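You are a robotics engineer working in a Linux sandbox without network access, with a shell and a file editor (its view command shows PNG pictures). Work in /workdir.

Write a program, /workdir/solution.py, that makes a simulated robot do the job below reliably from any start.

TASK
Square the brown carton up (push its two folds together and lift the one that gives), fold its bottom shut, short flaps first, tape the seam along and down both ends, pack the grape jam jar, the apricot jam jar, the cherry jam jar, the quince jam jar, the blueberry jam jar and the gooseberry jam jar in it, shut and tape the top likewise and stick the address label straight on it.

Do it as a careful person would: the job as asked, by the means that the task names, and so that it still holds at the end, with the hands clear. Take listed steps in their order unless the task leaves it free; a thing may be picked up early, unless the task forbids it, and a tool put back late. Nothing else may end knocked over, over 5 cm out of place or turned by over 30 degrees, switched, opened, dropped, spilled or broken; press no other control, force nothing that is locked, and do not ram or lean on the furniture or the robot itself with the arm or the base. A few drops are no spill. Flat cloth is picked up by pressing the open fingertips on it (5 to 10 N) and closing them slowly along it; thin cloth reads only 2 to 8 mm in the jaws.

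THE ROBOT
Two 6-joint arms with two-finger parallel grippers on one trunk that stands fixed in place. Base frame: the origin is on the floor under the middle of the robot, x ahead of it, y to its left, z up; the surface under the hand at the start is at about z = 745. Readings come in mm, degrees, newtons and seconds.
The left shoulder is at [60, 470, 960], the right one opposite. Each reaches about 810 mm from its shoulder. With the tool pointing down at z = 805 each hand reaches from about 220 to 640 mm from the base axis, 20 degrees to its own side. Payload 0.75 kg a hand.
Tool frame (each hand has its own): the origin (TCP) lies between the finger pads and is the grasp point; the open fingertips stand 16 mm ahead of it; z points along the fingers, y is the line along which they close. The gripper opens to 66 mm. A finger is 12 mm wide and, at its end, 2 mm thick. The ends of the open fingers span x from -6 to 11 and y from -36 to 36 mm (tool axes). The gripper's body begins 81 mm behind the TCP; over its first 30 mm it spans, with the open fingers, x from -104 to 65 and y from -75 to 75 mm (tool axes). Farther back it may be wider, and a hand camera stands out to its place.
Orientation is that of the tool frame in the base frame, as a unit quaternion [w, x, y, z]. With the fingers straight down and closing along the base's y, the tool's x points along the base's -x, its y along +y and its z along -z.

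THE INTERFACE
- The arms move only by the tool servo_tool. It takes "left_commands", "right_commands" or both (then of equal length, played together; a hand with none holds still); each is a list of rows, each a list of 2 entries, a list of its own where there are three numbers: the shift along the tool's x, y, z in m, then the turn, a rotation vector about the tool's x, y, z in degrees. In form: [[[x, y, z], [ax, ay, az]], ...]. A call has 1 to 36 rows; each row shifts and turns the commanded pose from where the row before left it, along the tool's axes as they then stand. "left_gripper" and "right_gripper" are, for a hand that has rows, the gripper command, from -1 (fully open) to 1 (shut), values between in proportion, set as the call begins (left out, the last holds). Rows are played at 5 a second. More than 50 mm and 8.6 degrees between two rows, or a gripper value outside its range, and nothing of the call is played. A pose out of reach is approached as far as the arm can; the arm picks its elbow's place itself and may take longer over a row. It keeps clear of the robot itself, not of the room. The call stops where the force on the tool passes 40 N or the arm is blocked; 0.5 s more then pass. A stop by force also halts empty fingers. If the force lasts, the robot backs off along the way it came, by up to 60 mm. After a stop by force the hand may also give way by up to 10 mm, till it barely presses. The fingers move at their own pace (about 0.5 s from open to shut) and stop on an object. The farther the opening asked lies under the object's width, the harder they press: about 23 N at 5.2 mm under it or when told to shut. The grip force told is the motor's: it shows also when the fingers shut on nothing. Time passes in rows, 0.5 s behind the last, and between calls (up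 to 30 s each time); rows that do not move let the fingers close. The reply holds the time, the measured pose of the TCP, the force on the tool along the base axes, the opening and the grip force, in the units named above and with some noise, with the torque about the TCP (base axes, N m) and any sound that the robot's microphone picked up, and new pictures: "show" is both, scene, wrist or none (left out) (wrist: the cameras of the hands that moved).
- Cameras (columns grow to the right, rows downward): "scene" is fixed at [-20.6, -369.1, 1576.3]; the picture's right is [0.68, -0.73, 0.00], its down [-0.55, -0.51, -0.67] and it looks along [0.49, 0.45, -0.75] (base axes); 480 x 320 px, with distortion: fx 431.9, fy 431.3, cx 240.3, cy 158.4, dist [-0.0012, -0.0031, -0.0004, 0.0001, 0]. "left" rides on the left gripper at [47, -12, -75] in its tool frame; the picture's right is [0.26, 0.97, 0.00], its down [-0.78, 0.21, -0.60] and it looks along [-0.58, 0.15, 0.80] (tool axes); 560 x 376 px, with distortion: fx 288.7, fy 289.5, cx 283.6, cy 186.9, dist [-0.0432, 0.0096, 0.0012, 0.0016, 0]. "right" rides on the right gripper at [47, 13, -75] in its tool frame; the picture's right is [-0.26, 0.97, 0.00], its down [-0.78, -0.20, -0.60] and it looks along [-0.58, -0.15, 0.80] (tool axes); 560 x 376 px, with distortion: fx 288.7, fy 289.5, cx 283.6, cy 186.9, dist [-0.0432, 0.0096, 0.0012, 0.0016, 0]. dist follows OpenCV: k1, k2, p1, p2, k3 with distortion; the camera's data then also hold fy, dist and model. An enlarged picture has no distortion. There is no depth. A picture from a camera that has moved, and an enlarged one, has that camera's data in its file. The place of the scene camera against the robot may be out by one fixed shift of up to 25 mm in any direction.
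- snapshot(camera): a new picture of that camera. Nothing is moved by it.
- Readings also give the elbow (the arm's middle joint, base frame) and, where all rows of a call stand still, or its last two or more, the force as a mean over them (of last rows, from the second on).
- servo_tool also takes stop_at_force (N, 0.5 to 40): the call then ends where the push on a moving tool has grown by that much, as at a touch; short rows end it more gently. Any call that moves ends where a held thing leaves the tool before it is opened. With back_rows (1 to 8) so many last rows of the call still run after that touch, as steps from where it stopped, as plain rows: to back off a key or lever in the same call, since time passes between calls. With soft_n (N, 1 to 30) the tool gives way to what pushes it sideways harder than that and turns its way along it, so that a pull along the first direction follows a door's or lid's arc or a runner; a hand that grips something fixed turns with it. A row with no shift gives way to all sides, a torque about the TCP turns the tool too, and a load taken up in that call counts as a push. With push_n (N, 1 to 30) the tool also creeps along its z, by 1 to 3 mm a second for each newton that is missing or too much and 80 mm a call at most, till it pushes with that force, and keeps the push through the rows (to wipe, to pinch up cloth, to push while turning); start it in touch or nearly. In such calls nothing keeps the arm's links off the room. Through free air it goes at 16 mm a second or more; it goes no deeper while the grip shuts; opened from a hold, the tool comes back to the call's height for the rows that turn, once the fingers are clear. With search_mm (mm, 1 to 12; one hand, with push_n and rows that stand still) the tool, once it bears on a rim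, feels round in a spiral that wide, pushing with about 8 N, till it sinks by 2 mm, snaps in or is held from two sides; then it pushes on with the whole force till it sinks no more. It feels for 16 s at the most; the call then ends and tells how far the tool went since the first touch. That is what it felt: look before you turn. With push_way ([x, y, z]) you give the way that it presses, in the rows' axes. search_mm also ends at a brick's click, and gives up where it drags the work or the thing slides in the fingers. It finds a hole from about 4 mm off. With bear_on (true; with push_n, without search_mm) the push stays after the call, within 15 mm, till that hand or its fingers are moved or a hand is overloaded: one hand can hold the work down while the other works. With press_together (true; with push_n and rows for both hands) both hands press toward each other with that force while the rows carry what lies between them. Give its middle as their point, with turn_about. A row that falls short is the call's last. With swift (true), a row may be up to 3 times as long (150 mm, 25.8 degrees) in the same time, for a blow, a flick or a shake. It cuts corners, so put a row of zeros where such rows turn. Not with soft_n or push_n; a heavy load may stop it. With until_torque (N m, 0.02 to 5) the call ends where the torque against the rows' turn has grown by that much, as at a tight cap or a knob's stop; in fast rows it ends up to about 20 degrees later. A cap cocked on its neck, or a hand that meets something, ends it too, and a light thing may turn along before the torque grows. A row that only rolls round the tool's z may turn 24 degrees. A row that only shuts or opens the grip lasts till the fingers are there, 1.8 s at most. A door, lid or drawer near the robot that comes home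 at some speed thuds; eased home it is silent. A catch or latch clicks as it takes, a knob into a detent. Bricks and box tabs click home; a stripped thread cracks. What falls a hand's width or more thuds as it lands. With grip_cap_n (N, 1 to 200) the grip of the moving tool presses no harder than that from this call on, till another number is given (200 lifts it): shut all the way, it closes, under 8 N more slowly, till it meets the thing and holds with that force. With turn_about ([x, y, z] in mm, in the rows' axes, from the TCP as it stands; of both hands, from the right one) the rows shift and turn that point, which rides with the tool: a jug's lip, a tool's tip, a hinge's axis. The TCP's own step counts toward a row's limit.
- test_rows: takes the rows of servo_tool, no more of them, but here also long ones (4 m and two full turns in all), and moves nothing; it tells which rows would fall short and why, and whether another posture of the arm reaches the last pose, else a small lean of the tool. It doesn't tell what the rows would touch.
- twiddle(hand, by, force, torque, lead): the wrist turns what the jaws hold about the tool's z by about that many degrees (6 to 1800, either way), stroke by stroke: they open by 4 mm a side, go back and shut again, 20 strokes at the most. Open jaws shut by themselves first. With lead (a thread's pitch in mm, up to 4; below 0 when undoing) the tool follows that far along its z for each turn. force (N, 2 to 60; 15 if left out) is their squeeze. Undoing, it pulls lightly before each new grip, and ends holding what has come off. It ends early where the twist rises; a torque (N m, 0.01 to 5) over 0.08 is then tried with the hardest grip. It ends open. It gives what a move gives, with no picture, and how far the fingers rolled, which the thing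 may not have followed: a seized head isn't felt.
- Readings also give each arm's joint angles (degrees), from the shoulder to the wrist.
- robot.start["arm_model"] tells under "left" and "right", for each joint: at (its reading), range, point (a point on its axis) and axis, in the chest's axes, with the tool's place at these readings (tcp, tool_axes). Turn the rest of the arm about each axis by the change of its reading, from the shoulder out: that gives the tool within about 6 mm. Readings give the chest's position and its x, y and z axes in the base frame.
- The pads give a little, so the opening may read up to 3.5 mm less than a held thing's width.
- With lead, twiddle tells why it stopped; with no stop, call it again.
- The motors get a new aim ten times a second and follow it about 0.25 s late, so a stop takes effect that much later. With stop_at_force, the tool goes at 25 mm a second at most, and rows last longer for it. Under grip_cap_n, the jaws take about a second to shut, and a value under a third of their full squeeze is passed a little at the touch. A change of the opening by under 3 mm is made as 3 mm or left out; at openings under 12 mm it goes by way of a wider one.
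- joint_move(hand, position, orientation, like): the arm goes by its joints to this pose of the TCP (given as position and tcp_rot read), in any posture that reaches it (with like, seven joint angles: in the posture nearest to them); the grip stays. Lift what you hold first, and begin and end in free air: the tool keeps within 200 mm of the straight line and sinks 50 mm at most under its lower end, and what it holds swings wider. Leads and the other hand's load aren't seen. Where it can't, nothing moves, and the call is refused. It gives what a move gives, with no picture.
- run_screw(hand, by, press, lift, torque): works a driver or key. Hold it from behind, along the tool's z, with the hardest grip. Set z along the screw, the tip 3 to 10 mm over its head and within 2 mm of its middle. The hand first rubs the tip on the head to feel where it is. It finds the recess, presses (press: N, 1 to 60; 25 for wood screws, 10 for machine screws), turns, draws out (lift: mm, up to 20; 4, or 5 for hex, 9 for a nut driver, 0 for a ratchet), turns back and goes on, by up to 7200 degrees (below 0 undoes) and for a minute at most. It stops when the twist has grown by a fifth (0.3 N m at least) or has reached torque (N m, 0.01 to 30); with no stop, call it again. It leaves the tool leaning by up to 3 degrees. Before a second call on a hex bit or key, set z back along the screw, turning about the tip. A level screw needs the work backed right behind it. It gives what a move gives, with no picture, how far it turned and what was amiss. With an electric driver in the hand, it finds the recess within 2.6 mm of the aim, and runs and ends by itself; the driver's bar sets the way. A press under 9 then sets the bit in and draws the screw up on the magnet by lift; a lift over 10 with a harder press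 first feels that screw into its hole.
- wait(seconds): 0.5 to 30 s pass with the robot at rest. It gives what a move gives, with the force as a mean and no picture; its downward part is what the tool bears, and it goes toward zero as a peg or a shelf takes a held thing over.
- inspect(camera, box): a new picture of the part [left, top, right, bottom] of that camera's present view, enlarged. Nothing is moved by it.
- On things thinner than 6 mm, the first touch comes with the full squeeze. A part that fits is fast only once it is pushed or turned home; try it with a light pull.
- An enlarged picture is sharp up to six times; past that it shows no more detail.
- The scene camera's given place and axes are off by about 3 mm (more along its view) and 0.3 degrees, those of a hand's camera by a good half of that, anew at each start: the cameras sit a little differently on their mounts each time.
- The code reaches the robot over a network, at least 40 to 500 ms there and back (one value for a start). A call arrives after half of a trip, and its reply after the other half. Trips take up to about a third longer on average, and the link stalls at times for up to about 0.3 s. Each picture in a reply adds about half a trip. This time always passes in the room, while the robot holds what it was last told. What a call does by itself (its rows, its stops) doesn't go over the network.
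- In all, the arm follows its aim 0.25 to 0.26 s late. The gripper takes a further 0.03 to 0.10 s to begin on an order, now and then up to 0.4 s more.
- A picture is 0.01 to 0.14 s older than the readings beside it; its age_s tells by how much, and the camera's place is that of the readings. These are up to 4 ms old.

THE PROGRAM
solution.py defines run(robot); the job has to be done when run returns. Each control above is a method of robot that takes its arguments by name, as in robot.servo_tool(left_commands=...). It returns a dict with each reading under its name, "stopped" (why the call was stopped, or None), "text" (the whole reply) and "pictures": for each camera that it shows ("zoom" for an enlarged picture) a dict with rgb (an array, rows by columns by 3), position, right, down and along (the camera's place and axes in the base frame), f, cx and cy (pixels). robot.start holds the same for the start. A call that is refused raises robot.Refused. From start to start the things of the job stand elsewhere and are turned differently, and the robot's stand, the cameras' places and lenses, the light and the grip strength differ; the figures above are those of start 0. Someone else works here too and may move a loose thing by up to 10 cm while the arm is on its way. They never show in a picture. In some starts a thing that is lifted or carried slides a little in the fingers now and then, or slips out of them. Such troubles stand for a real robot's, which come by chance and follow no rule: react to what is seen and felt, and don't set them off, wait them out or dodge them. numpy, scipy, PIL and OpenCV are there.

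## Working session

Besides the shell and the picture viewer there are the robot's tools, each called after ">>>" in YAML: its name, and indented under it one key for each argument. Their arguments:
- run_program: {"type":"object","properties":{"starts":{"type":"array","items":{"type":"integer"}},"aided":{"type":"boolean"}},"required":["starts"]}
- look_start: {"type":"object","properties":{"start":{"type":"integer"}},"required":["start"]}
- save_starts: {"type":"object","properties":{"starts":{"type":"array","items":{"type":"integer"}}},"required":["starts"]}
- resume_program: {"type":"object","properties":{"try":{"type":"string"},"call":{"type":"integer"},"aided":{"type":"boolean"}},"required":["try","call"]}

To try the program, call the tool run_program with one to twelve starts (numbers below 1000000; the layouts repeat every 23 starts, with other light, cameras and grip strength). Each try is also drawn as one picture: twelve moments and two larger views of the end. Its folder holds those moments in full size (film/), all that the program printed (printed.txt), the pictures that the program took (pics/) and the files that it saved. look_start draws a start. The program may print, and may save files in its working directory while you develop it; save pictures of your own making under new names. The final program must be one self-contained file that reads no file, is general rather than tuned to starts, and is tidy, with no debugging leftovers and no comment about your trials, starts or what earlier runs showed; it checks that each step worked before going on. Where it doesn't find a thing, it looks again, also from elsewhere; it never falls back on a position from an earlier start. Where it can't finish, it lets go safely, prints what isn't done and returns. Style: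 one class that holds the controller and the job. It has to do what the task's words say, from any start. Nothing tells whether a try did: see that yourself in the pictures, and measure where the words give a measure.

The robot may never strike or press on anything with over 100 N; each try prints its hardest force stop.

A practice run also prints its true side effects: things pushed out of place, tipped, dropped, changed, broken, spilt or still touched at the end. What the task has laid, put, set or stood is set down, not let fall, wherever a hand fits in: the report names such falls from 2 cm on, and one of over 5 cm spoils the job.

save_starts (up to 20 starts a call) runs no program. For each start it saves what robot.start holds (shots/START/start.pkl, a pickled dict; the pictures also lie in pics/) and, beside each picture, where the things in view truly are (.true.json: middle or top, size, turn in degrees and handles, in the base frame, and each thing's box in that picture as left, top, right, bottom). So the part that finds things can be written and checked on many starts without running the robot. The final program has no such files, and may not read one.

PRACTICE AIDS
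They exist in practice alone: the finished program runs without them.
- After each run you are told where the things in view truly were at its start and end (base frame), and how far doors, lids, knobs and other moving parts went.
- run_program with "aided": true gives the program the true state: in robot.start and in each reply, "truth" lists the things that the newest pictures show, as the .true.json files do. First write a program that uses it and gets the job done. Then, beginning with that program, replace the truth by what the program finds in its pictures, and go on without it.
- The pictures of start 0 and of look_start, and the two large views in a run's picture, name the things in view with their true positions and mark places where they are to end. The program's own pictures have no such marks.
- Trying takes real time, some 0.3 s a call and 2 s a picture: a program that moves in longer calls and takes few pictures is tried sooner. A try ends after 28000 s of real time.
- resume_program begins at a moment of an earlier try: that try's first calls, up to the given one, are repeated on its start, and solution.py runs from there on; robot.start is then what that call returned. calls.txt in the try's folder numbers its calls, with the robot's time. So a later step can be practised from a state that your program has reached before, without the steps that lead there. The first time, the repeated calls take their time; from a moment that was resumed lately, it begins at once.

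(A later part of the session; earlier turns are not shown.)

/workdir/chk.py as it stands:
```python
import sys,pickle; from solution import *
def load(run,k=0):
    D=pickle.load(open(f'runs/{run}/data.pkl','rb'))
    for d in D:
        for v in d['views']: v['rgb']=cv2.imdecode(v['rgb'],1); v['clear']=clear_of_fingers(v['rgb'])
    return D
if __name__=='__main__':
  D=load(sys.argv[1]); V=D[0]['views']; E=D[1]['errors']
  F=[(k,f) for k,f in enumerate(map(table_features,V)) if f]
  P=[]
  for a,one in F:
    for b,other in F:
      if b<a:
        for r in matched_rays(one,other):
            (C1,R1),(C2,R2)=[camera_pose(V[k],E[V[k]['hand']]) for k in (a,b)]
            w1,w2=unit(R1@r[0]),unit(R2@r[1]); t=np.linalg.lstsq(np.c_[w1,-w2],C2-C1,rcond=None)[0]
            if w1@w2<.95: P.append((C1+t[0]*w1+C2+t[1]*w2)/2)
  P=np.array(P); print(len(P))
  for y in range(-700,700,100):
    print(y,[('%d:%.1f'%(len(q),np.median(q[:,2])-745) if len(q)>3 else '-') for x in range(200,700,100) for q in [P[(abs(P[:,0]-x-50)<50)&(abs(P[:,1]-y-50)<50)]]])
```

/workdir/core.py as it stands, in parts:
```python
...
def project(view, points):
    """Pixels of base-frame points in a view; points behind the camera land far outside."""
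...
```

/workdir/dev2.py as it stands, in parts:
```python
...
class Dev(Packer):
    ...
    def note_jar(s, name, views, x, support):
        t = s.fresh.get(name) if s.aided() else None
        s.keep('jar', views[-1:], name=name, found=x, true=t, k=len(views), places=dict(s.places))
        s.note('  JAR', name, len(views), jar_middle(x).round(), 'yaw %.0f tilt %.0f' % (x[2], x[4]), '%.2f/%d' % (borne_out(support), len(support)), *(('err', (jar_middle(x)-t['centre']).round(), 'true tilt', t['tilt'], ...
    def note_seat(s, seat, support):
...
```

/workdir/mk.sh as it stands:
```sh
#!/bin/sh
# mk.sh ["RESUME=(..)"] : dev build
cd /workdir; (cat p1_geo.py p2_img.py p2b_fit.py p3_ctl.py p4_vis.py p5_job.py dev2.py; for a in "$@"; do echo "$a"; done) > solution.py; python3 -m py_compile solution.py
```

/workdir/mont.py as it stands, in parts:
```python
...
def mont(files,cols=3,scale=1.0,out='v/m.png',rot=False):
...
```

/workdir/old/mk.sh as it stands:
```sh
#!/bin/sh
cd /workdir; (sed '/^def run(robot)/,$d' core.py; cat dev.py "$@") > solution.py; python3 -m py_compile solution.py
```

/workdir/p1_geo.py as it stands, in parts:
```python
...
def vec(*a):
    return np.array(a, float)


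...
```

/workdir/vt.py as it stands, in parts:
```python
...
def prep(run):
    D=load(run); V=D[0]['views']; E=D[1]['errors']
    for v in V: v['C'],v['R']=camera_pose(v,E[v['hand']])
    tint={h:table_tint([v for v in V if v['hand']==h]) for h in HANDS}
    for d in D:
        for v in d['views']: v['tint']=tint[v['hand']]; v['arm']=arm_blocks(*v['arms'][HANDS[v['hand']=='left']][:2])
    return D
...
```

>>> run_program:
  starts: [0,2,5,9,13,20]
  aided: true

```text
start 0: the program ran to its end; ended at 284 s after 176 calls; force stops 0; side effects: none; picture: runs/128_start0/film.png
truly, at the start (base frame, mm): brown carton middle [335.0, 33.0, 747.0], turned 10.0 degrees; grape jam jar middle [436.0, 412.0, 783.0], turned -159.0 degrees; brown carton inside top [342.0, -8.0, 818.0], turned 10.0 degrees; apricot jam jar middle [348.0, 392.0, 783.0], turned 179.0 degrees; cherry jam jar middle [455.0, 327.0, 783.0], turned -147.0 degrees; quince jam jar middle [368.0, 306.0, 783.0], turned -172.0 degrees; blueberry jam jar middle [475.0, 241.0, 783.0], turned -167.0 degrees; gooseberry jam jar middle [387.0, 221.0, 783.0], turned -155.0 degrees; address label middle [489.0, -284.0, 820.0], turned -91.0 degrees; brown carton left bottom flap middle [319.0, -51.0, 753.0], turned to 0.0 degrees (shut 90.0, open 0.0); brown carton left wall middle [305.0, 28.0, 753.0], turned to 2.0 degrees (shut 90.0, open 0.0); brown carton front bottom flap middle [350.0, -49.0, 747.0], turned to 0.0 degrees (shut 90.0, open 0.0); brown carton left top flap middle [291.0, 107.0, 753.0], turned to 0.0 degrees (shut 90.0, open 0.0); brown carton back bottom flap middle [487.0, -24.0, 756.0], turned to 0.0 degrees (shut 90.0, open 0.0); brown carton back wall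 middle [472.0, 59.0, 756.0], turned to 178.0 degrees (shut 90.0, open 0.0); brown carton front top flap middle [320.0, 116.0, 747.0], turned to 0.0 degrees (shut 90.0, open 0.0)
truly, at the end (base frame, mm): brown carton middle [335.0, 33.0, 747.0], turned 10.0 degrees; grape jam jar middle [532.0, 432.0, 773.0], turned -119.0 degrees; brown carton inside top [342.0, -8.0, 818.0], turned 10.0 degrees; apricot jam jar middle [260.0, 327.0, 773.0], turned 124.0 degrees; cherry jam jar middle [455.0, 327.0, 783.0], turned -147.0 degrees; quince jam jar middle [368.0, 306.0, 783.0], turned -172.0 degrees; blueberry jam jar middle [475.0, 241.0, 783.0], turned -167.0 degrees; gooseberry jam jar middle [387.0, 221.0, 783.0], turned -155.0 degrees; address label middle [489.0, -284.0, 820.0], turned -91.0 degrees; jam jar board middle [412.0, 316.0, 750.0], turned -167.0 degrees; red tape gun middle [381.0, -466.0, 774.0], turned -11.0 degrees; label feeder middle [515.0, -284.0, 782.0], turned -91.0 degrees; brown carton left top flap middle [291.0, 107.0, 753.0], turned to 0.0 degrees (shut 90.0, open 0.0); brown carton front top flap middle [320.0, 116.0, 747.0], turned to 0.0 degrees (shut 90.0, open 0.0); brown carton back top flap middle [457.0, 141.0, 756.0], turned to 0.0 degrees (shut 90.0, open 0.0)
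truly, parts that move: brown carton left bottom flap turns from 90 (shut) to 0 (open) degrees: 0 at the start, 0 to 0 on the way, 0 at the end; brown carton left wall turns from 90 (shut) to 0 (open) degrees: 2 at the start, 2 to 2 on the way, 2 at the end; brown carton front bottom flap turns from 90 (shut) to 0 (open) degrees: 0 at the start, 0 to 0 on the way, 0 at the end; brown carton left top flap turns from 90 (shut) to 0 (open) degrees: 0 at the start, 0 to 0 on the way, 0 at the end; brown carton back bottom flap turns from 90 (shut) to 0 (open) degrees: 0 at the start, 0 to 0 on the way, 0 at the end; brown carton back wall turns from 90 (shut) to 0 (open) degrees: 178 at the start, 178 to 178 on the way, 178 at the end; brown carton front top flap turns from 90 (shut) to 0 (open) degrees: 0 at the start, 0 to 0 on the way, 0 at the end; brown carton back top flap turns from 90 (shut) to 0 (open) degrees: 0 at the start, 0 to 0 on the way, 0 at the end
Trouble: the left arm finds no free way
Trouble: the left arm finds no free way
Trouble: the left arm finds no free way
Trouble: the left arm finds no free way
Trouble: the left arm finds no free way
Trouble: the left arm finds no free way
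Trouble: the left arm finds no free way
Not done: stand; topple; stand; topple; stand; topple; stand; topple; stand

start 2: the program ran to its end; ended at 931 s after 468 calls; force stops 0; side effects: none; picture: runs/128_start2/film.png
truly, at the start (base frame, mm): grape jam jar middle [389.0, 363.0, 783.0], turned -61.0 degrees; brown carton inside top [304.0, -100.0, 818.0], turned 1.0 degrees; apricot jam jar middle [422.0, 279.0, 783.0], turned -83.0 degrees; cherry jam jar middle [471.0, 395.0, 783.0], turned -49.0 degrees; quince jam jar middle [504.0, 311.0, 783.0], turned -74.0 degrees; blueberry jam jar middle [553.0, 427.0, 783.0], turned -69.0 degrees; gooseberry jam jar middle [586.0, 343.0, 783.0], turned -57.0 degrees; address label middle [406.0, -248.0, 820.0], turned -79.0 degrees; brown carton left wall middle [273.0, -58.0, 753.0], turned to 2.0 degrees (shut 90.0, open 0.0); brown carton left top flap middle [271.0, 22.0, 753.0], turned to 0.0 degrees (shut 90.0, open 0.0); brown carton front top flap middle [301.0, 26.0, 747.0], turned to 0.0 degrees (shut 90.0, open 0.0); brown carton left bottom flap middle [275.0, -138.0, 753.0], turned to 0.0 degrees (shut 90.0, open 0.0); brown carton front bottom flap middle [305.0, -141.0, 747.0], turned to 0.0 degrees (shut 90.0, open 0.0); brown carton back wall middle [443.0, -55.0, 756.0], turned to 178.0 degrees (shut 90.0, open 0.0); brown carton back top flap middle [441.0, 29.0, 756.0], turned to 0.0 degrees (shut 90.0, open 0.0); jam jar board middle [488.0, 353.0, 750.0], turned -69.0 degrees
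truly, at the end (base frame, mm): grape jam jar middle [444.0, 346.0, 783.0], turned -57.0 degrees; brown carton inside top [304.0, -100.0, 818.0], turned 1.0 degrees; apricot jam jar middle [498.0, 204.0, 773.0], turned -80.0 degrees; cherry jam jar middle [436.0, 490.0, 773.0], turned 34.0 degrees; quince jam jar middle [519.0, 518.0, 773.0], turned -135.0 degrees; blueberry jam jar middle [351.0, 454.0, 773.0], turned -102.0 degrees; gooseberry jam jar middle [589.0, 344.0, 783.0], turned -143.0 degrees; address label middle [406.0, -248.0, 820.0], turned -79.0 degrees; label feeder middle [431.0, -243.0, 782.0], turned -79.0 degrees; brown carton left bottom flap middle [275.0, -138.0, 753.0], turned to 0.0 degrees (shut 90.0, open 0.0); brown carton front bottom flap middle [305.0, -141.0, 747.0], turned to 0.0 degrees (shut 90.0, open 0.0); red tape gun middle [401.0, -478.0, 774.0], turned -8.0 degrees; jam jar board middle [488.0, 353.0, 750.0], turned -69.0 degrees; brown carton back bottom flap middle [445.0, -138.0, 756.0], turned to 0.0 degrees (shut 90.0, open 0.0); brown carton left wall middle [273.0, -58.0, 753.0], turned to 2.0 degrees (shut 90.0, open 0.0)
truly, parts that move: brown carton left wall turns from 90 (shut) to 0 (open) degrees: 2 at the start, 2 to 2 on the way, 2 at the end; brown carton left top flap turns from 90 (shut) to 0 (open) degrees: 0 at the start, 0 to 0 on the way, 0 at the end; brown carton front top flap turns from 90 (shut) to 0 (open) degrees: 0 at the start, 0 to 0 on the way, 0 at the end; brown carton left bottom flap turns from 90 (shut) to 0 (open) degrees: 0 at the start, 0 to 0 on the way, 0 at the end; brown carton front bottom flap turns from 90 (shut) to 0 (open) degrees: 0 at the start, 0 to 0 on the way, 0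 at the end; brown carton back wall turns from 90 (shut) to 0 (open) degrees: 178 at the start, 178 to 178 on the way, 178 at the end; brown carton back top flap turns from 90 (shut) to 0 (open) degrees: 0 at the start, 0 to 0 on the way, 0 at the end; brown carton back bottom flap turns from 90 (shut) to 0 (open) degrees: 0 at the start, 0 to 0 on the way, 0 at the end
Trouble: the jaws missed the cherry jam jar
Trouble: the cherry jam jar isn't to be seen
Trouble: the cherry jam jar isn't to be seen
Trouble: the cherry jam jar isn't to be seen
Trouble: the jaws missed the quince jam jar
Trouble: the blueberry jam jar isn't to be seen
Trouble: the blueberry jam jar isn't to be seen
Trouble: the blueberry jam jar isn't to be seen
Trouble: the blueberry jam jar isn't to be seen
The parcel is done.

start 5: the program ran to its end; ended at 623 s after 302 calls; force stops 0; side effects: none; picture: runs/128_start5/film.png
truly, at the start (base frame, mm): grape jam jar middle [246.0, 241.0, 783.0], turned -63.0 degrees; brown carton inside top [295.0, -126.0, 818.0], turned -3.0 degrees; apricot jam jar middle [274.0, 156.0, 783.0], turned -85.0 degrees; cherry jam jar middle [329.0, 269.0, 783.0], turned -51.0 degrees; quince jam jar middle [358.0, 184.0, 783.0], turned -76.0 degrees; blueberry jam jar middle [412.0, 297.0, 783.0], turned -71.0 degrees; gooseberry jam jar middle [441.0, 212.0, 783.0], turned -59.0 degrees; address label middle [411.0, -288.0, 820.0], turned -122.0 degrees; brown carton left wall middle [268.0, -82.0, 753.0], turned to 2.0 degrees (shut 90.0, open 0.0); brown carton left top flap middle [272.0, -2.0, 753.0], turned to 0.0 degrees (shut 90.0, open 0.0); brown carton front top flap middle [303.0, 0.0, 747.0], turned to 0.0 degrees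 (shut 90.0, open 0.0); brown carton left bottom flap middle [263.0, -162.0, 753.0], turned to 0.0 degrees (shut 90.0, open 0.0); brown carton front bottom flap middle [293.0, -167.0, 747.0], turned to 0.0 degrees (shut 90.0, open 0.0); brown carton back wall middle [437.0, -92.0, 756.0], turned to 178.0 degrees (shut 90.0, open 0.0); brown carton back top flap middle [442.0, -8.0, 756.0], turned to 0.0 degrees (shut 90.0, open 0.0); jam jar board middle [343.0, 227.0, 750.0], turned -71.0 degrees
truly, at the end (base frame, mm): grape jam jar middle [433.0, 103.0, 773.0], turned -154.0 degrees; brown carton inside top [295.0, -126.0, 818.0], turned -3.0 degrees; apricot jam jar middle [263.0, 215.0, 783.0], turned -85.0 degrees; cherry jam jar middle [295.0, 365.0, 773.0], turned -50.0 degrees; quince jam jar middle [300.0, 68.0, 773.0], turned 21.0 degrees; blueberry jam jar middle [375.0, 283.0, 783.0], turned -126.0 degrees; gooseberry jam jar middle [382.0, 393.0, 773.0], turned 179.0 degrees; address label middle [411.0, -288.0, 820.0], turned -122.0 degrees; label feeder middle [433.0, -301.0, 782.0], turned -122.0 degrees; jam jar board middle [343.0, 227.0, 750.0], turned -71.0 degrees; brown carton left bottom flap middle [263.0, -162.0, 753.0], turned to 0.0 degrees (shut 90.0, open 0.0); brown carton front bottom flap middle [293.0, -167.0, 747.0], turned to 0.0 degrees (shut 90.0, open 0.0); red tape gun middle [347.0, -492.0, 774.0], turned -1.0 degrees; brown carton back bottom flap middle [432.0, -175.0, 756.0], turned to 0.0 degrees (shut 90.0, open 0.0); brown carton left wall middle [268.0, -82.0, 753.0], turned to 2.0 degrees (shut 90.0, open 0.0)
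truly, parts that move: brown carton left wall turns from 90 (shut) to 0 (open) degrees: 2 at the start, 2 to 2 on the way, 2 at the end; brown carton left top flap turns from 90 (shut) to 0 (open) degrees: 0 at the start, 0 to 0 on the way, 0 at the end; brown carton front top flap turns from 90 (shut) to 0 (open) degrees: 0 at the start, 0 to 0 on the way, 0 at the end; brown carton left bottom flap turns from 90 (shut) to 0 (open) degrees: 0 at the start, 0 to 0 on the way, 0 at the end; brown carton front bottom flap turns from 90 (shut) to 0 (open) degrees: 0 at the start, 0 to 0 on the way, 0 at the end; brown carton back wall turns from 90 (shut) to 0 (open) degrees: 178 at the start, 178 to 178 on the way, 178 at the end; brown carton back top flap turns from 90 (shut) to 0 (open) degrees: 0 at the start, 0 to 0 on the way, 0 at the end; brown carton back bottom flap turns from 90 (shut) to 0 (open) degrees: 0 at the start, 0 to 0 on the way, 0 at the end
Trouble: the gooseberry jam jar isn't to be seen
The parcel is done.

start 9: the program ran to its end; ended at 727 s after 331 calls; force stops 0; side effects: none; picture: runs/128_start9/film.png
truly, at the start (base frame, mm): brown carton middle [343.0, 113.0, 747.0], turned -94.0 degrees; grape jam jar middle [406.0, 480.0, 783.0], turned -117.0 degrees; brown carton inside top [301.0, 116.0, 818.0], turned -94.0 degrees; apricot jam jar middle [355.0, 406.0, 783.0], turned -139.0 degrees; cherry jam jar middle [479.0, 430.0, 783.0], turned -105.0 degrees; quince jam jar middle [427.0, 356.0, 783.0], turned -130.0 degrees; blueberry jam jar middle [551.0, 379.0, 783.0], turned -125.0 degrees; gooseberry jam jar middle [499.0, 306.0, 783.0], turned -113.0 degrees; address label middle [457.0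, -231.0, 820.0], turned -81.0 degrees; brown carton back bottom flap middle [249.0, -20.0, 756.0], turned to 0.0 degrees (shut 90.0, open 0.0); brown carton back wall middle [333.0, -26.0, 756.0], turned to 178.0 degrees (shut 90.0, open 0.0); brown carton front bottom flap middle [259.0, 119.0, 747.0], turned to 0.0 degrees (shut 90.0, open 0.0); brown carton left bottom flap middle [266.0, 149.0, 753.0], turned to 0.0 degrees (shut 90.0, open 0.0); brown carton left wall middle [345.0, 143.0, 753.0], turned to 2.0 degrees (shut 90.0, open 0.0); brown carton back top flap middle [416.0, -33.0, 756.0], turned to 0.0 degrees (shut 90.0, open 0.0); brown carton front top flap middle [427.0, 107.0, 747.0], turned to 0.0 degrees (shut 90.0, open 0.0)
truly, at the end (base frame, mm): grape jam jar middle [497.0, 536.0, 773.0], turned 151.0 degrees; brown carton inside top [301.0, 116.0, 818.0], turned -94.0 degrees; apricot jam jar middle [296.0, 324.0, 773.0], turned 122.0 degrees; cherry jam jar middle [406.0, 478.0, 783.0], turned 160.0 degrees; quince jam jar middle [390.0, 380.0, 783.0], turned 107.0 degrees; blueberry jam jar middle [604.0, 459.0, 773.0], turned -19.0 degrees; gooseberry jam jar middle [527.0, 339.0, 783.0], turned -149.0 degrees; address label middle [457.0, -231.0, 820.0], turned -81.0 degrees; red tape gun middle [355.0, -435.0, 774.0], turned 16.0 degrees; label feeder middle [483.0, -227.0, 782.0], turned -81.0 degrees; brown carton left bottom flap middle [266.0, 149.0, 753.0], turned to 0.0 degrees (shut 90.0, open 0.0); brown carton left wall middle [345.0, 143.0, 753.0], turned to 2.0 degrees (shut 90.0, open 0.0); jam jar board middle [453.0, 393.0, 750.0], turned -125.0 degrees; brown carton front bottom flap middle [259.0, 119.0, 747.0],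 turned to 0.0 degrees (shut 90.0, open 0.0); brown carton left top flap middle [425.0, 137.0, 753.0], turned to 0.0 degrees (shut 90.0, open 0.0)
truly, parts that move: brown carton back bottom flap turns from 90 (shut) to 0 (open) degrees: 0 at the start, 0 to 0 on the way, 0 at the end; brown carton back wall turns from 90 (shut) to 0 (open) degrees: 178 at the start, 178 to 178 on the way, 178 at the end; brown carton front bottom flap turns from 90 (shut) to 0 (open) degrees: 0 at the start, 0 to 0 on the way, 0 at the end; brown carton left bottom flap turns from 90 (shut) to 0 (open) degrees: 0 at the start, 0 to 0 on the way, 0 at the end; brown carton left wall turns from 90 (shut) to 0 (open) degrees: 2 at the start, 2 to 2 on the way, 2 at the end; brown carton back top flap turns from 90 (shut) to 0 (open) degrees: 0 at the start, 0 to 0 on the way, 0 at the end; brown carton front top flap turns from 90 (shut) to 0 (open) degrees: 0 at the start, 0 to 0 on the way, 0 at the end; brown carton left top flap turns from 90 (shut) to 0 (open) degrees: 0 at the start, 0 to 0 on the way, 0 at the end
Trouble: the quince jam jar isn't to be seen
Trouble: the quince jam jar isn't to be seen
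The parcel is done.

start 13: the program ran to its end; ended at 299 s after 189 calls; force stops 0; side effects: none; picture: runs/128_start13/film.png
truly, at the start (base frame, mm): brown carton middle [383.0, -93.0, 747.0], turned -7.0 degrees; grape jam jar middle [432.0, 310.0, 783.0], turned -115.0 degrees; brown carton inside top [378.0, -135.0, 818.0], turned -7.0 degrees; apricot jam jar middle [383.0, 234.0, 783.0], turned -137.0 degrees; cherry jam jar middle [506.0, 262.0, 783.0], turned -103.0 degrees; quince jam jar middle [457.0, 186.0, 783.0], turned -128.0 degrees; blueberry jam jar middle [580.0, 214.0, 783.0], turned -123.0 degrees; gooseberry jam jar middle [531.0, 139.0, 783.0], turned -111.0 degrees; address label middle [535.0, -354.0, 820.0], turned -97.0 degrees; brown carton left wall middle [353.0, -90.0, 753.0], turned to 2.0 degrees (shut 90.0, open 0.0); brown carton left bottom flap middle [344.0, -169.0, 753.0], turned to 0.0 degrees (shut 90.0, open 0.0); brown carton left top flap middle [362.0, -10.0, 753.0], turned to 0.0 degrees (shut 90.0, open 0.0); brown carton front bottom flap middle [373.0, -176.0, 747.0], turned to 0.0 degrees (shut 90.0, open 0.0); jam jar board middle [482.0, 224.0, 750.0], turned -123.0 degrees; brown carton front top flap middle [392.0, -10.0, 747.0], turned to 0.0 degrees (shut 90.0, open 0.0); brown carton back wall middle [522.0, -109.0, 756.0], turned to 178.0 degrees (shut 90.0, open 0.0)
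truly, at the end (base frame, mm): grape jam jar middle [524.0, 369.0, 773.0], turned -62.0 degrees; brown carton inside top [378.0, -135.0, 818.0], turned -7.0 degrees; apricot jam jar middle [383.0, 234.0, 783.0], turned -137.0 degrees; cherry jam jar middle [506.0, 262.0, 783.0], turned -103.0 degrees; quince jam jar middle [457.0, 186.0, 783.0], turned -128.0 degrees; blueberry jam jar middle [580.0, 214.0, 783.0], turned -123.0 degrees; gooseberry jam jar middle [531.0, 139.0, 783.0], turned -111.0 degrees; address label middle [535.0, -354.0, 820.0], turned -97.0 degrees; brown carton left bottom flap middle [344.0, -169.0, 753.0], turned to 0.0 degrees (shut 90.0, open 0.0); brown carton front bottom flap middle [373.0, -176.0, 747.0], turned to 0.0 degrees (shut 90.0, open 0.0); brown carton left wall middle [353.0, -90.0, 753.0], turned to 2.0 degrees (shut 90.0, open 0.0); jam jar board middle [482.0, 224.0, 750.0], turned -123.0 degrees
truly, parts that move: brown carton left wall turns from 90 (shut) to 0 (open) degrees: 2 at the start, 2 to 2 on the way, 2 at the end; brown carton left bottom flap turns from 90 (shut) to 0 (open) degrees: 0 at the start, 0 to 0 on the way, 0 at the end; brown carton left top flap turns from 90 (shut) to 0 (open) degrees: 0 at the start, 0 to 0 on the way, 0 at the end; brown carton front bottom flap turns from 90 (shut) to 0 (open) degrees: 0 at the start, 0 to 0 on the way, 0 at the end; brown carton front top flap turns from 90 (shut) to 0 (open) degrees: 0 at the start, 0 to 0 on the way, 0 at the end; brown carton back wall turns from 90 (shut) to 0 (open) degrees: 178 at the start, 178 to 178 on the way, 178 at the end; brown carton back bottom flap turns from 90 (shut) to 0 (open) degrees: 0 at the start, 0 to 0 on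 the way, 0 at the end; brown carton back top flap turns from 90 (shut) to 0 (open) degrees: 0 at the start, 0 to 0 on the way, 0 at the end
Trouble: the grape jam jar isn't to be seen
Trouble: the grape jam jar isn't to be seen
Trouble: the grape jam jar isn't to be seen
Trouble: the grape jam jar isn't to be seen
Trouble: the grape jam jar isn't to be seen
Trouble: the grape jam jar isn't to be seen
Trouble: the grape jam jar isn't to be seen
Not done: stand; topple; stand; topple; stand; topple; stand; topple; stand; topple; stand

start 20: the program ran to its end; ended at 755 s after 357 calls; force stops 0; side effects: none; picture: runs/128_start20/film.png
truly, at the start (base frame, mm): brown carton middle [381.0, -63.0, 747.0], turned -10.0 degrees; grape jam jar middle [535.0, 251.0, 783.0], turned 97.0 degrees; brown carton inside top [374.0, -104.0, 818.0], turned -10.0 degrees; apricot jam jar middle [536.0, 341.0, 783.0], turned 75.0 degrees; cherry jam jar middle [447.0, 252.0, 783.0], turned 109.0 degrees; quince jam jar middle [448.0, 342.0, 783.0], turned 84.0 degrees; blueberry jam jar middle [359.0, 253.0, 783.0], turned 89.0 degrees; gooseberry jam jar middle [360.0, 343.0, 783.0], turned 101.0 degrees; address label middle [477.0, -307.0, 820.0], turned -92.0 degrees; brown carton left wall middle [351.0, -58.0, 753.0], turned to 2.0 degrees (shut 90.0, open 0.0); brown carton left bottom flap middle [338.0, -137.0, 753.0], turned to 0.0 degrees (shut 90.0, open 0.0); brown carton left top flap middle [364.0, 21.0, 753.0], turned to 0.0 degrees (shut 90.0, open 0.0); brown carton front bottom flap middle [367.0, -145.0, 747.0], turned to 0.0 degrees (shut 90.0, open 0.0); jam jar board middle [448.0, 297.0, 750.0], turned 89.0 degrees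; brown carton front top flap middle [394.0, 20.0, 747.0], turned to 0.0 degrees (shut 90.0, open 0.0); brown carton back wall middle [519.0, -86.0, 756.0], turned to 178.0 degrees (shut 90.0, open 0.0)
truly, at the end (base frame, mm): grape jam jar middle [493.0, 438.0, 773.0], turned -156.0 degrees; brown carton inside top [374.0, -104.0, 818.0], turned -10.0 degrees; apricot jam jar middle [539.0, 149.0, 773.0], turned 27.0 degrees; cherry jam jar middle [537.0, 249.0, 783.0], turned 43.0 degrees; quince jam jar middle [405.0, 155.0, 773.0], turned -103.0 degrees; blueberry jam jar middle [355.0, 443.0, 773.0], turned 51.0 degrees; gooseberry jam jar middle [403.0, 298.0, 783.0], turned 105.0 degrees; address label middle [477.0, -307.0, 820.0], turned -92.0 degrees; jam jar board middle [448.0, 297.0, 750.0], turned 89.0 degrees; label feeder middle [503.0, -308.0, 782.0], turned -92.0 degrees; brown carton left bottom flap middle [338.0, -137.0, 753.0], turned to 0.0 degrees (shut 90.0, open 0.0); brown carton front bottom flap middle [367.0, -145.0, 747.0], turned to 0.0 degrees (shut 90.0, open 0.0); red tape gun middle [428.0, -465.0, 774.0], turned 5.0 degrees
truly, parts that move: brown carton left wall turns from 90 (shut) to 0 (open) degrees: 2 at the start, 2 to 2 on the way, 2 at the end; brown carton left bottom flap turns from 90 (shut) to 0 (open) degrees: 0 at the start, 0 to 0 on the way, 0 at the end; brown carton left top flap turns from 90 (shut) to 0 (open) degrees: 0 at the start, 0 to 0 on the way, 0 at the end; brown carton front bottom flap turns from 90 (shut) to 0 (open) degrees: 0 at the start, 0 to 0 on the way, 0 at the end; brown carton front top flap turns from 90 (shut) to 0 (open) degrees: 0 at the start, 0 to 0 on the way, 0 at the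 end; brown carton back wall turns from 90 (shut) to 0 (open) degrees: 178 at the start, 178 to 178 on the way, 178 at the end; brown carton back bottom flap turns from 90 (shut) to 0 (open) degrees: 0 at the start, 0 to 0 on the way, 0 at the end; brown carton back top flap turns from 90 (shut) to 0 (open) degrees: 0 at the start, 0 to 0 on the way, 0 at the end
Trouble: the blueberry jam jar isn't to be seen
Trouble: the blueberry jam jar isn't to be seen
The parcel is done.
```

```bash
cd /workdir && ./mk.sh "MAXTROUBLE=14"; for k in 0 2 13; do echo "# $k"; grep -E "^==|JAR|MEANT|QUARTER|TROUBLE|NO " runs/128_start$k/log.txt | sed -E 's/np.[a-z0-9]+//g; s/array//; s/true tilt/T/; s/ +/ /g; s/\. / /g; s/\.\]/]/g; s/(\.[0-9])[0-9]{3,}/\1/g' | cut -c1-125 | head -$([ $k = 2 ] && echo 52 || echo 22); done
```

```text
# 0
== grape 0
QUARTER ((229.1), 55, 1, 90, ([537.9, 431 , 745 ]), 45) 8
 MEANT [538 431 745] yaw -86 tilt 90
 JAR grape 1 [547 425 775] yaw 267 tilt 90 0.72/32 err [15 -7 5] T 90 -175.0
 JAR grape 2 [540 427 774] yaw 269 tilt 90 0.77/51 err [ 8 -5 4] T 90 -175.0
 JAR grape 3 [540 427 772] yaw 270 tilt 90 0.76/67 err [ 8 -5 2] T 90 -175.0
QUARTER ((449.7), 35, -1, 90, ([537.9, 431 , 745 ]), 0) 13
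 JAR grape 1 [577 419 776] yaw 165 tilt 90 0.84/24 err [ 45 -13 3] T 0 -119.0
 JAR grape 2 [536 426 773] yaw 0 tilt 0 0.86/48 err [ 4 -6 0] T 0 -119.0
 JAR grape 3 [536 427 773] yaw 0 tilt 0 0.88/72 err [ 4 -5 -0] T 0 -119.0
== apricot 1
QUARTER ((227.7), 45, 1, 90, ([273.7, 281.4, 745 ]), 45) 4
QUARTER ((272.7), 45, -1, 90, ([264.1, 325.3, 745 ]), 0) 4
 MEANT [264 325 745] yaw -87 tilt 180
TROUBLE stand_jar:2257/find_jar:1387/look:1317/go:1234 the left arm finds no free way call 111
TROUBLE stand_jar:2257/find_jar:1387/look:1317/go:1234 the left arm finds no free way call 118
TROUBLE stand_jar:2257/find_jar:1387/look:1317/go:1234 the left arm finds no free way call 124
TROUBLE stand_jar:2257/find_jar:1387/look:1317/go:1234 the left arm finds no free way call 130
TROUBLE stand_jar:2257/find_jar:1387/look:1317/go:1234 the left arm finds no free way call 135
TROUBLE stand_jar:2257/find_jar:1387/look:1317/go:1234 the left arm finds no free way call 141
TROUBLE stand_jar:2257/find_jar:1387/look:1317/go:1234 the left arm finds no free way call 146
# 2
== grape 1
QUARTER ((29.3), 45, 1, 90, ([352.3, 454.5, 745 ]), 0) 5
NO TOPPLE the jaws missed the grape jam jar
 JAR grape 1 [499 326 777] yaw 161 tilt 90 0.87/24 err [ 55 -20 -6] T 0 -57.0
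 JAR grape 2 [446 346 782] yaw 0 tilt 0 0.84/48 err [ 2 -0 -1] T 0 -57.0
 JAR grape 3 [445 345 782] yaw 0 tilt 0 0.86/72 err [ 1 -1 -1] T 0 -57.0
== apricot 0
QUARTER ((77.2), 45, 1, 90, ([352.3, 454.5, 745 ]), 0) 10
 MEANT [352 454 745] yaw 77 tilt 90
 JAR apricot 1 [367 500 775] yaw 256 tilt 90 0.74/37 err [15 45 5] T 90 -13.0
 JAR apricot 2 [363 500 772] yaw 262 tilt 90 0.67/53 err [11 45 2] T 90 -13.0
 JAR apricot 3 [353 453 774] yaw 78 tilt 90 0.80/70 err [ 1 -2 4] T 90 -13.0
 JAR apricot 4 [353 453 773] yaw 78 tilt 90 0.81/83 err [ 1 -2 3] T 90 -13.0
QUARTER ((257.9), 55, 1, 90, ([500.4, 201.1, 745 ]), 0) 5
 JAR apricot 1 [494 206 779] yaw 0 tilt 0 0.78/24 err [-4 2 6] T 0 -80.0
 JAR apricot 2 [499 202 776] yaw 0 tilt 0 0.86/48 err [ 1 -2 3] T 0 -80.0
 JAR apricot 3 [499 202 776] yaw 0 tilt 0 0.88/72 err [ 1 -2 3] T 0 -80.0
== cherry 1
QUARTER ((285.0), 35, -1, 90, ([352.3, 454.5, 745 ]), -45) 0
QUARTER ((240.0), 45, 1, 90, ([436 , 487.4, 745 ]), 0) 10
 MEANT [436 487 745] yaw -120 tilt 180
 JAR cherry 1 [473 479 774] yaw 161 tilt 90 0.69/24 err [ 38 -10 1] T 180 33.0
 JAR cherry 2 [475 480 773] yaw 162 tilt 90 0.62/52 err [40 -9 0] T 180 33.0
 JAR cherry 3 [474 479 774] yaw 163 tilt 90 0.52/74 err [ 39 -10 1] T 180 33.0
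QUARTER ((342.8), 35, -1, 90, ([436 , 487.4, 745 ]), 90) 1
TROUBLE stand_jar:2260/turn_jar:2239/grip_jar:2250 the jaws missed the cherry jam jar call 135
 JAR cherry 1 [474 488 774] yaw 177 tilt 90 0.76/24 err [38 -2 1] T 180 34.0
 JAR cherry 2 [475 488 773] yaw 178 tilt 90 0.54/53 err [39 -2 0] T 180 34.0
 JAR cherry 3 [438 489 778] yaw 0 tilt 0 0.51/72 err [ 2 -1 5] T 180 34.0
 JAR cherry 4 [428 485 774] yaw 20 tilt 90 0.52/77 err [-8 -5 1] T 180 34.0
 JAR cherry 5 [438 489 778] yaw 0 tilt 0 0.49/96 err [ 2 -1 5] T 180 34.0
 JAR cherry 6 [443 498 775] yaw 253 tilt 90 0.53/96 err [7 8 2] T 180 34.0
TROUBLE stand_jar:2257/find_jar:1395 the cherry jam jar isn't to be seen call 152
 JAR cherry 1 [472 498 774] yaw 197 tilt 90 0.78/22 err [36 8 1] T 180 34.0
 JAR cherry 2 [471 499 775] yaw 197 tilt 90 0.58/45 err [35 9 2] T 180 34.0
 JAR cherry 3 [437 489 779] yaw 0 tilt 0 0.50/72 err [ 1 -1 6] T 180 34.0
 JAR cherry 4 [439 526 773] yaw 264 tilt 90 0.53/84 err [ 3 36 0] T 180 34.0
 JAR cherry 5 [444 494 772] yaw 247 tilt 90 0.54/74 err [ 8 4 -1] T 180 34.0
 JAR cherry 6 [434 497 773] yaw 276 tilt 90 0.56/75 err [-2 7 0] T 180 34.0
TROUBLE stand_jar:2257/find_jar:1395 the cherry jam jar isn't to be seen call 168
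 JAR cherry 1 [472 498 774] yaw 197 tilt 90 0.78/22 err [36 8 1] T 180 34.0
 JAR cherry 2 [471 498 775] yaw 197 tilt 90 0.59/45 err [35 8 2] T 180 34.0
 JAR cherry 3 [436 489 779] yaw 0 tilt 0 0.49/72 err [ 0 -1 6] T 180 34.0
 JAR cherry 4 [437 527 773] yaw 266 tilt 90 0.53/86 err [ 1 37 0] T 180 34.0
 JAR cherry 5 [444 494 772] yaw 246 tilt 90 0.52/73 err [ 8 4 -1] T 180 34.0
 JAR cherry 6 [438 488 778] yaw 0 tilt 0 0.52/96 err [ 2 -2 5] T 180 34.0
TROUBLE stand_jar:2257/find_jar:1395 the cherry jam jar isn't to be seen call 184
 JAR cherry 1 [474 487 774] yaw 178 tilt 90 0.76/23 err [38 -3 1] T 180 34.0
 JAR cherry 2 [457 521 774] yaw 237 tilt 90 0.56/47 err [21 31 1] T 180 34.0
 JAR cherry 3 [475 490 773] yaw 180 tilt 90 0.50/72 err [39 -0 0] T 180 34.0
 JAR cherry 4 [474 498 773] yaw 196 tilt 90 0.49/115 err [38 8 -0] T 180 34.0
 JAR cherry 5 [438 488 778] yaw 0 tilt 0 0.50/96 err [ 2 -2 5] T 180 34.0
# 13
== grape 1
QUARTER ((268.5), 45, 1, 90, ([494.7, 392.9, 745 ]), 135) 4
QUARTER ((403.5), 45, 1, 90, ([532.4, 368.4, 745 ]), 45) 4
 MEANT [532 368 745] yaw 89 tilt 180
 JAR grape 1 [638 179 780] yaw 0 tilt 180 0.57/12 err [ 114 -190 7] T 180 -62.0
 JAR grape 2 [635 181 775] yaw 62 tilt 90 0.36/45 err [ 111 -188 2] T 180 -62.0
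 JAR grape 3 [593 225 774] yaw 20 tilt 90 0.27/52 err [ 69 -144 1] T 180 -62.0
 JAR grape 4 [614 245 776] yaw 318 tilt 90 0.32/87 err [ 90 -124 3] T 180 -62.0
 JAR grape 5 [612 243 775] yaw 318 tilt 90 0.31/86 err [ 88 -126 2] T 180 -62.0
 JAR grape 6 [611 242 775] yaw 318 tilt 90 0.24/71 err [ 87 -127 2] T 180 -62.0
TROUBLE stand_jar:2257/find_jar:1395 the grape jam jar isn't to be seen call 85
 JAR grape 1 [638 181 779] yaw 0 tilt 180 0.51/12 err [ 114 -188 6] T 180 -62.0
 JAR grape 2 [618 191 775] yaw 61 tilt 90 0.40/45 err [ 94 -178 2] T 180 -62.0
 JAR grape 3 [593 225 774] yaw 21 tilt 90 0.28/49 err [ 69 -144 1] T 180 -62.0
 JAR grape 4 [594 223 774] yaw 22 tilt 90 0.39/55 err [ 70 -146 1] T 180 -62.0
 JAR grape 5 [676 257 779] yaw 0 tilt 180 0.17/45 err [ 152 -112 6] T 180 -62.0
 JAR grape 6 [584 191 774] yaw 301 tilt 90 0.23/65 err [ 60 -178 1] T 180 -62.0
TROUBLE stand_jar:2257/find_jar:1395 the grape jam jar isn't to be seen call 102
 JAR grape 1 [659 175 778] yaw 0 tilt 180 0.38/12 err [ 135 -194 5] T 180 -62.0
 JAR grape 2 [630 185 775] yaw 62 tilt 90 0.35/45 err [ 106 -184 2] T 180 -62.0
 JAR grape 3 [642 188 775] yaw 198 tilt 90 0.34/78 err [ 118 -181 2] T 180 -62.0
 JAR grape 4 [617 233 775] yaw 301 tilt 90 0.32/95 err [ 93 -136 2] T 180 -62.0
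```

```bash
cd /workdir && cat > t66.py <<'EOF'
from vt import *
ims=[]; SETS=[]
for k in (0,2,5,9,13,20):
    D=prep(f'128_start{k}'); cur=None
    for d in D:
        if d['kind']!='jar': continue
        if d['k']==1: cur=dict(run=k,name=d['name'],views=[],true=None,places=d['places'],things=d['things']); SETS.append(cur)
        v=d['views'][0]; v.pop('truth',0); cur['views'].append(v); cur['true']=d['true'] or cur['true']
pickle.dump(SETS,open('/tmp/jars.pkl','wb')); seen=set()
for S in SETS:
    t=S['true']
    if t and t['tilt']>170 and (S['run'],S['name']) not in seen:
        seen.add((S['run'],S['name']))
        for v in S['views'][:2]:
            c=project(v,vec(*t['centre'])).astype(int).clip(-200,700)
            ims.append(cv2.resize(cv2.copyMakeBorder(v['rgb'][...,::-1],300,500,300,300,0)[c[1]+300-45:c[1]+300+45,c[0]+300-42:c[0]+300+42][::-1,::-1],None,fx=1.8,fy=1.8,interpolation=cv2.INTER_CUBIC))
            cv2.putText(ims[-1],f"{S['run']} {S['name']}",(3,14),0,0.45,(255,255,0),1)
print(len(SETS),[(S['true'] or {}).get('tilt') for S in SETS])
mont(ims,8,1,'v/m.png')
EOF
python3 t66.py; sed -n '/== grape/,/NO TOPPLE/p' runs/128_start2/log.txt | cut -c1-130; grep -B6 -m1 TROUBLE runs/128_start0/log.txt | cut -c1-130
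```

```text
72 [90, 0, 0, 90, 0, 180, 180, 180, 180, 180, 90, 90, 90, 0, 180, 180, 180, 180, 180, 90, 0, 90, 180, 90, 0, 90, 0, 0, 90, 0, 180, 90, 0, 180, 180, 90, 0, 90, 0, 180, 90, 0, 180, 180, 180, 90, 0, 180, 90, 0, 180, 180, 180, 180, 180, 180, 180, 180, 90, 0, 90, 180, 180, 90, 0, 180, 180, 180, 90, 0, 90, 0]
== grape 1
.50 s look:1317 |l [276 398 1025] e[1.6 -1.8 1.8] F[6 -2 3] w66
.see find grape 392 360 811 0.66/24 err 3 -3 -0
QUARTER (np.float64(29.327562234524287), 45, 1, 90, array([352.3, 454.5, 745. ]), 0) 5
.52 s turn_jar:2235 |l [353 337 908] e[2.3 0.2 3.9] F[2 -1 4] w66
.53 s turn_jar:2235 |l [354 336 839] e[2.9 0 4.3] F[3 0 4] w66
.54 p turn_jar:2236 |l [370 346 814] e[0.6 -1.3 0.5] F[1 -4 -2] w66
.55 p settle:1091 |l [370 346 814] e[0.4 -0.4 0.4] F[0 1 -3] w66
.56 p turn_jar:2238 |l [394 359 786] e[0.3 -1.6 0.7] F[2 -2 -2] w66
.57 p grip_jar:2249 |l [395 360 786] e[0.5 -1.1 1.1] F[2 0 -1] w0
NO TOPPLE the jaws missed the grape jam jar
.107 p turn_jar:2244 |l [264 327 776] e[0 -0.6 2.2] F[0 1 2] w66
.108 p turn_jar:2245 |l [267 279 823] e[0.5 0.8 0.1] F[1 0 -1] w66
  MEANT [264. 325. 745.] yaw -87 tilt 180
.109 s look:1317 |l [224 464 995] e[2.8 -0.9 0.6] F[6 -1 2] w66
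.110 s look:1317 |l [144 482 1022] e[2.5 0.8 1.8] F[4 -1 4] w66
.111 s look:1317 |l [114 468 1020] e[1.2 1.3 1.5] F[3 0 4] w66
TROUBLE stand_jar:2257/find_jar:1387/look:1317/go:1234 the left arm finds no free way call 111
```

View /workdir/v/m.png

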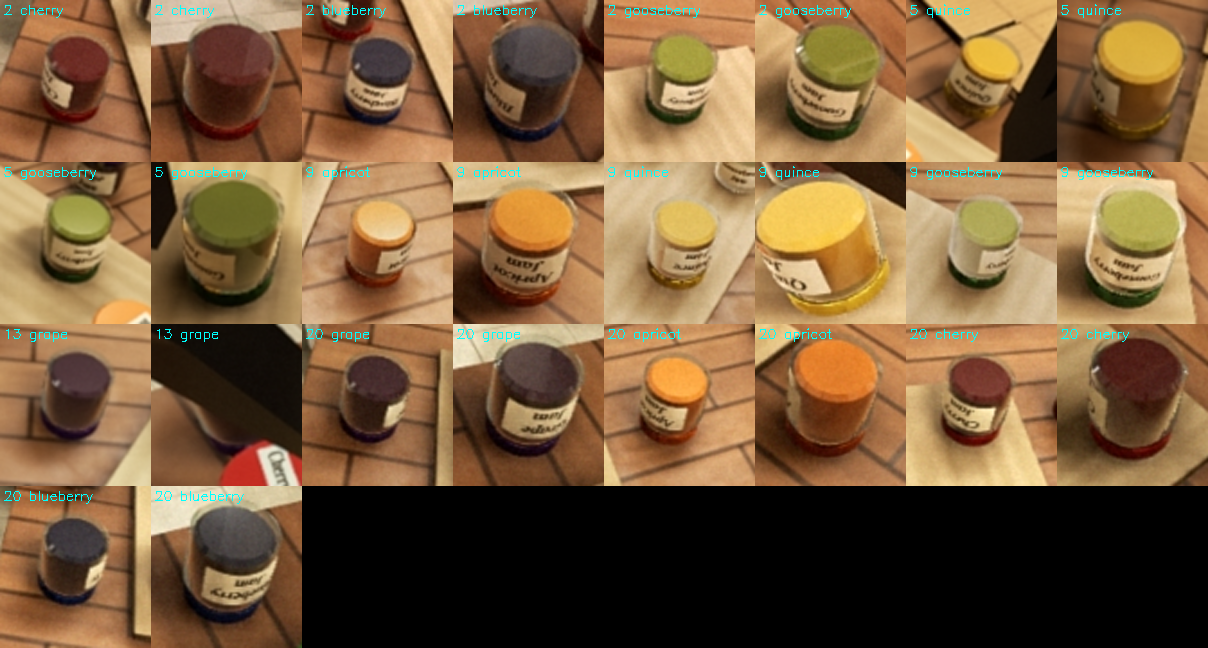

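```bash
cd /workdir && ls && wc -l p*.py dev2.py && cat mk.sh fin.py
```

```text
__pycache__
bak
cal.pkl
cal10.py
cal11.py
cal12.py
cal8.py
cal9.py
chk.py
chk2.py
core.py
des.py
dev.py
dev2.py
dry.py
drysum.sh
e1.py
e10.py
e2.py
e3.py
e4.py
e5.py
e6.py
e7.py
e8.py
e9.py
ed.py
ends.py
fin.py
final.py
gun.py
lay.py
lg.sh
m1.py
m2.py
m3.py
m4.py
mk.sh
mksurv.py
mktruth.py
mont.py
old
p1_geo.py
p2_img.py
p2b_fit.py
p3_ctl.py
p4_vis.py
p5_job.py
pics
pr_a.py
pr_j.py
probe.py
runs
savecal.py
shots
show.sh
sk.py
sm.sh
solution.py
st.py
start0
surv
t1.py
t10.py
t11.py
t12.py
t13.py
t14.py
t15.py
t16.py
t17.py
t18.py
t19.py
t2.py
t20.py
t21.py
t22.py
t23.py
t24.py
t25.py
t26.py
t3.py
t30.py
t31.py
t32.py
t33.py
t4.py
t40.py
t41.py
t42.py
t43.py
t44.py
t45.py
t46.py
t47.py
t48.py
t49.py
t5.py
t50.py
t51.py
t52.py
t53.py
t54.py
t55.py
t56.py
t57.py
t58.py
t59.py
t6.py
t60.py
t61.py
t62.py
t63.py
t64.py
t65.py
t66.py
t7.py
t8.py
t9.py
tp.sh
truth
v
vt.py
   562 p1_geo.py
    91 p2_img.py
   293 p2b_fit.py
   300 p3_ctl.py
   199 p4_vis.py
  1019 p5_job.py
    18 pr_a.py
    18 pr_j.py
    18 probe.py
   171 dev2.py
  2689 total
#!/bin/sh
# mk.sh ["RESUME=(..)"] : dev build
cd /workdir; (cat p1_geo.py p2_img.py p2b_fit.py p3_ctl.py p4_vis.py p5_job.py dev2.py; for a in "$@"; do echo "$a"; done) > solution.py; python3 -m py_compile solution.py
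"""clean build -> final.py"""
import re,sys
s=''.join(open(f).read() for f in 'p1_geo.py p2_img.py p2b_fit.py p3_ctl.py p4_vis.py p5_job.py'.split())
s=''.join(l for l in s.splitlines(True) if not re.match(r'\s*self\.(note\w*|mark)\(',l))
open('final.py','w').write(s); compile(s,'final.py','exec'); print(len(s.splitlines()),'lines',len(s),'chars')
```

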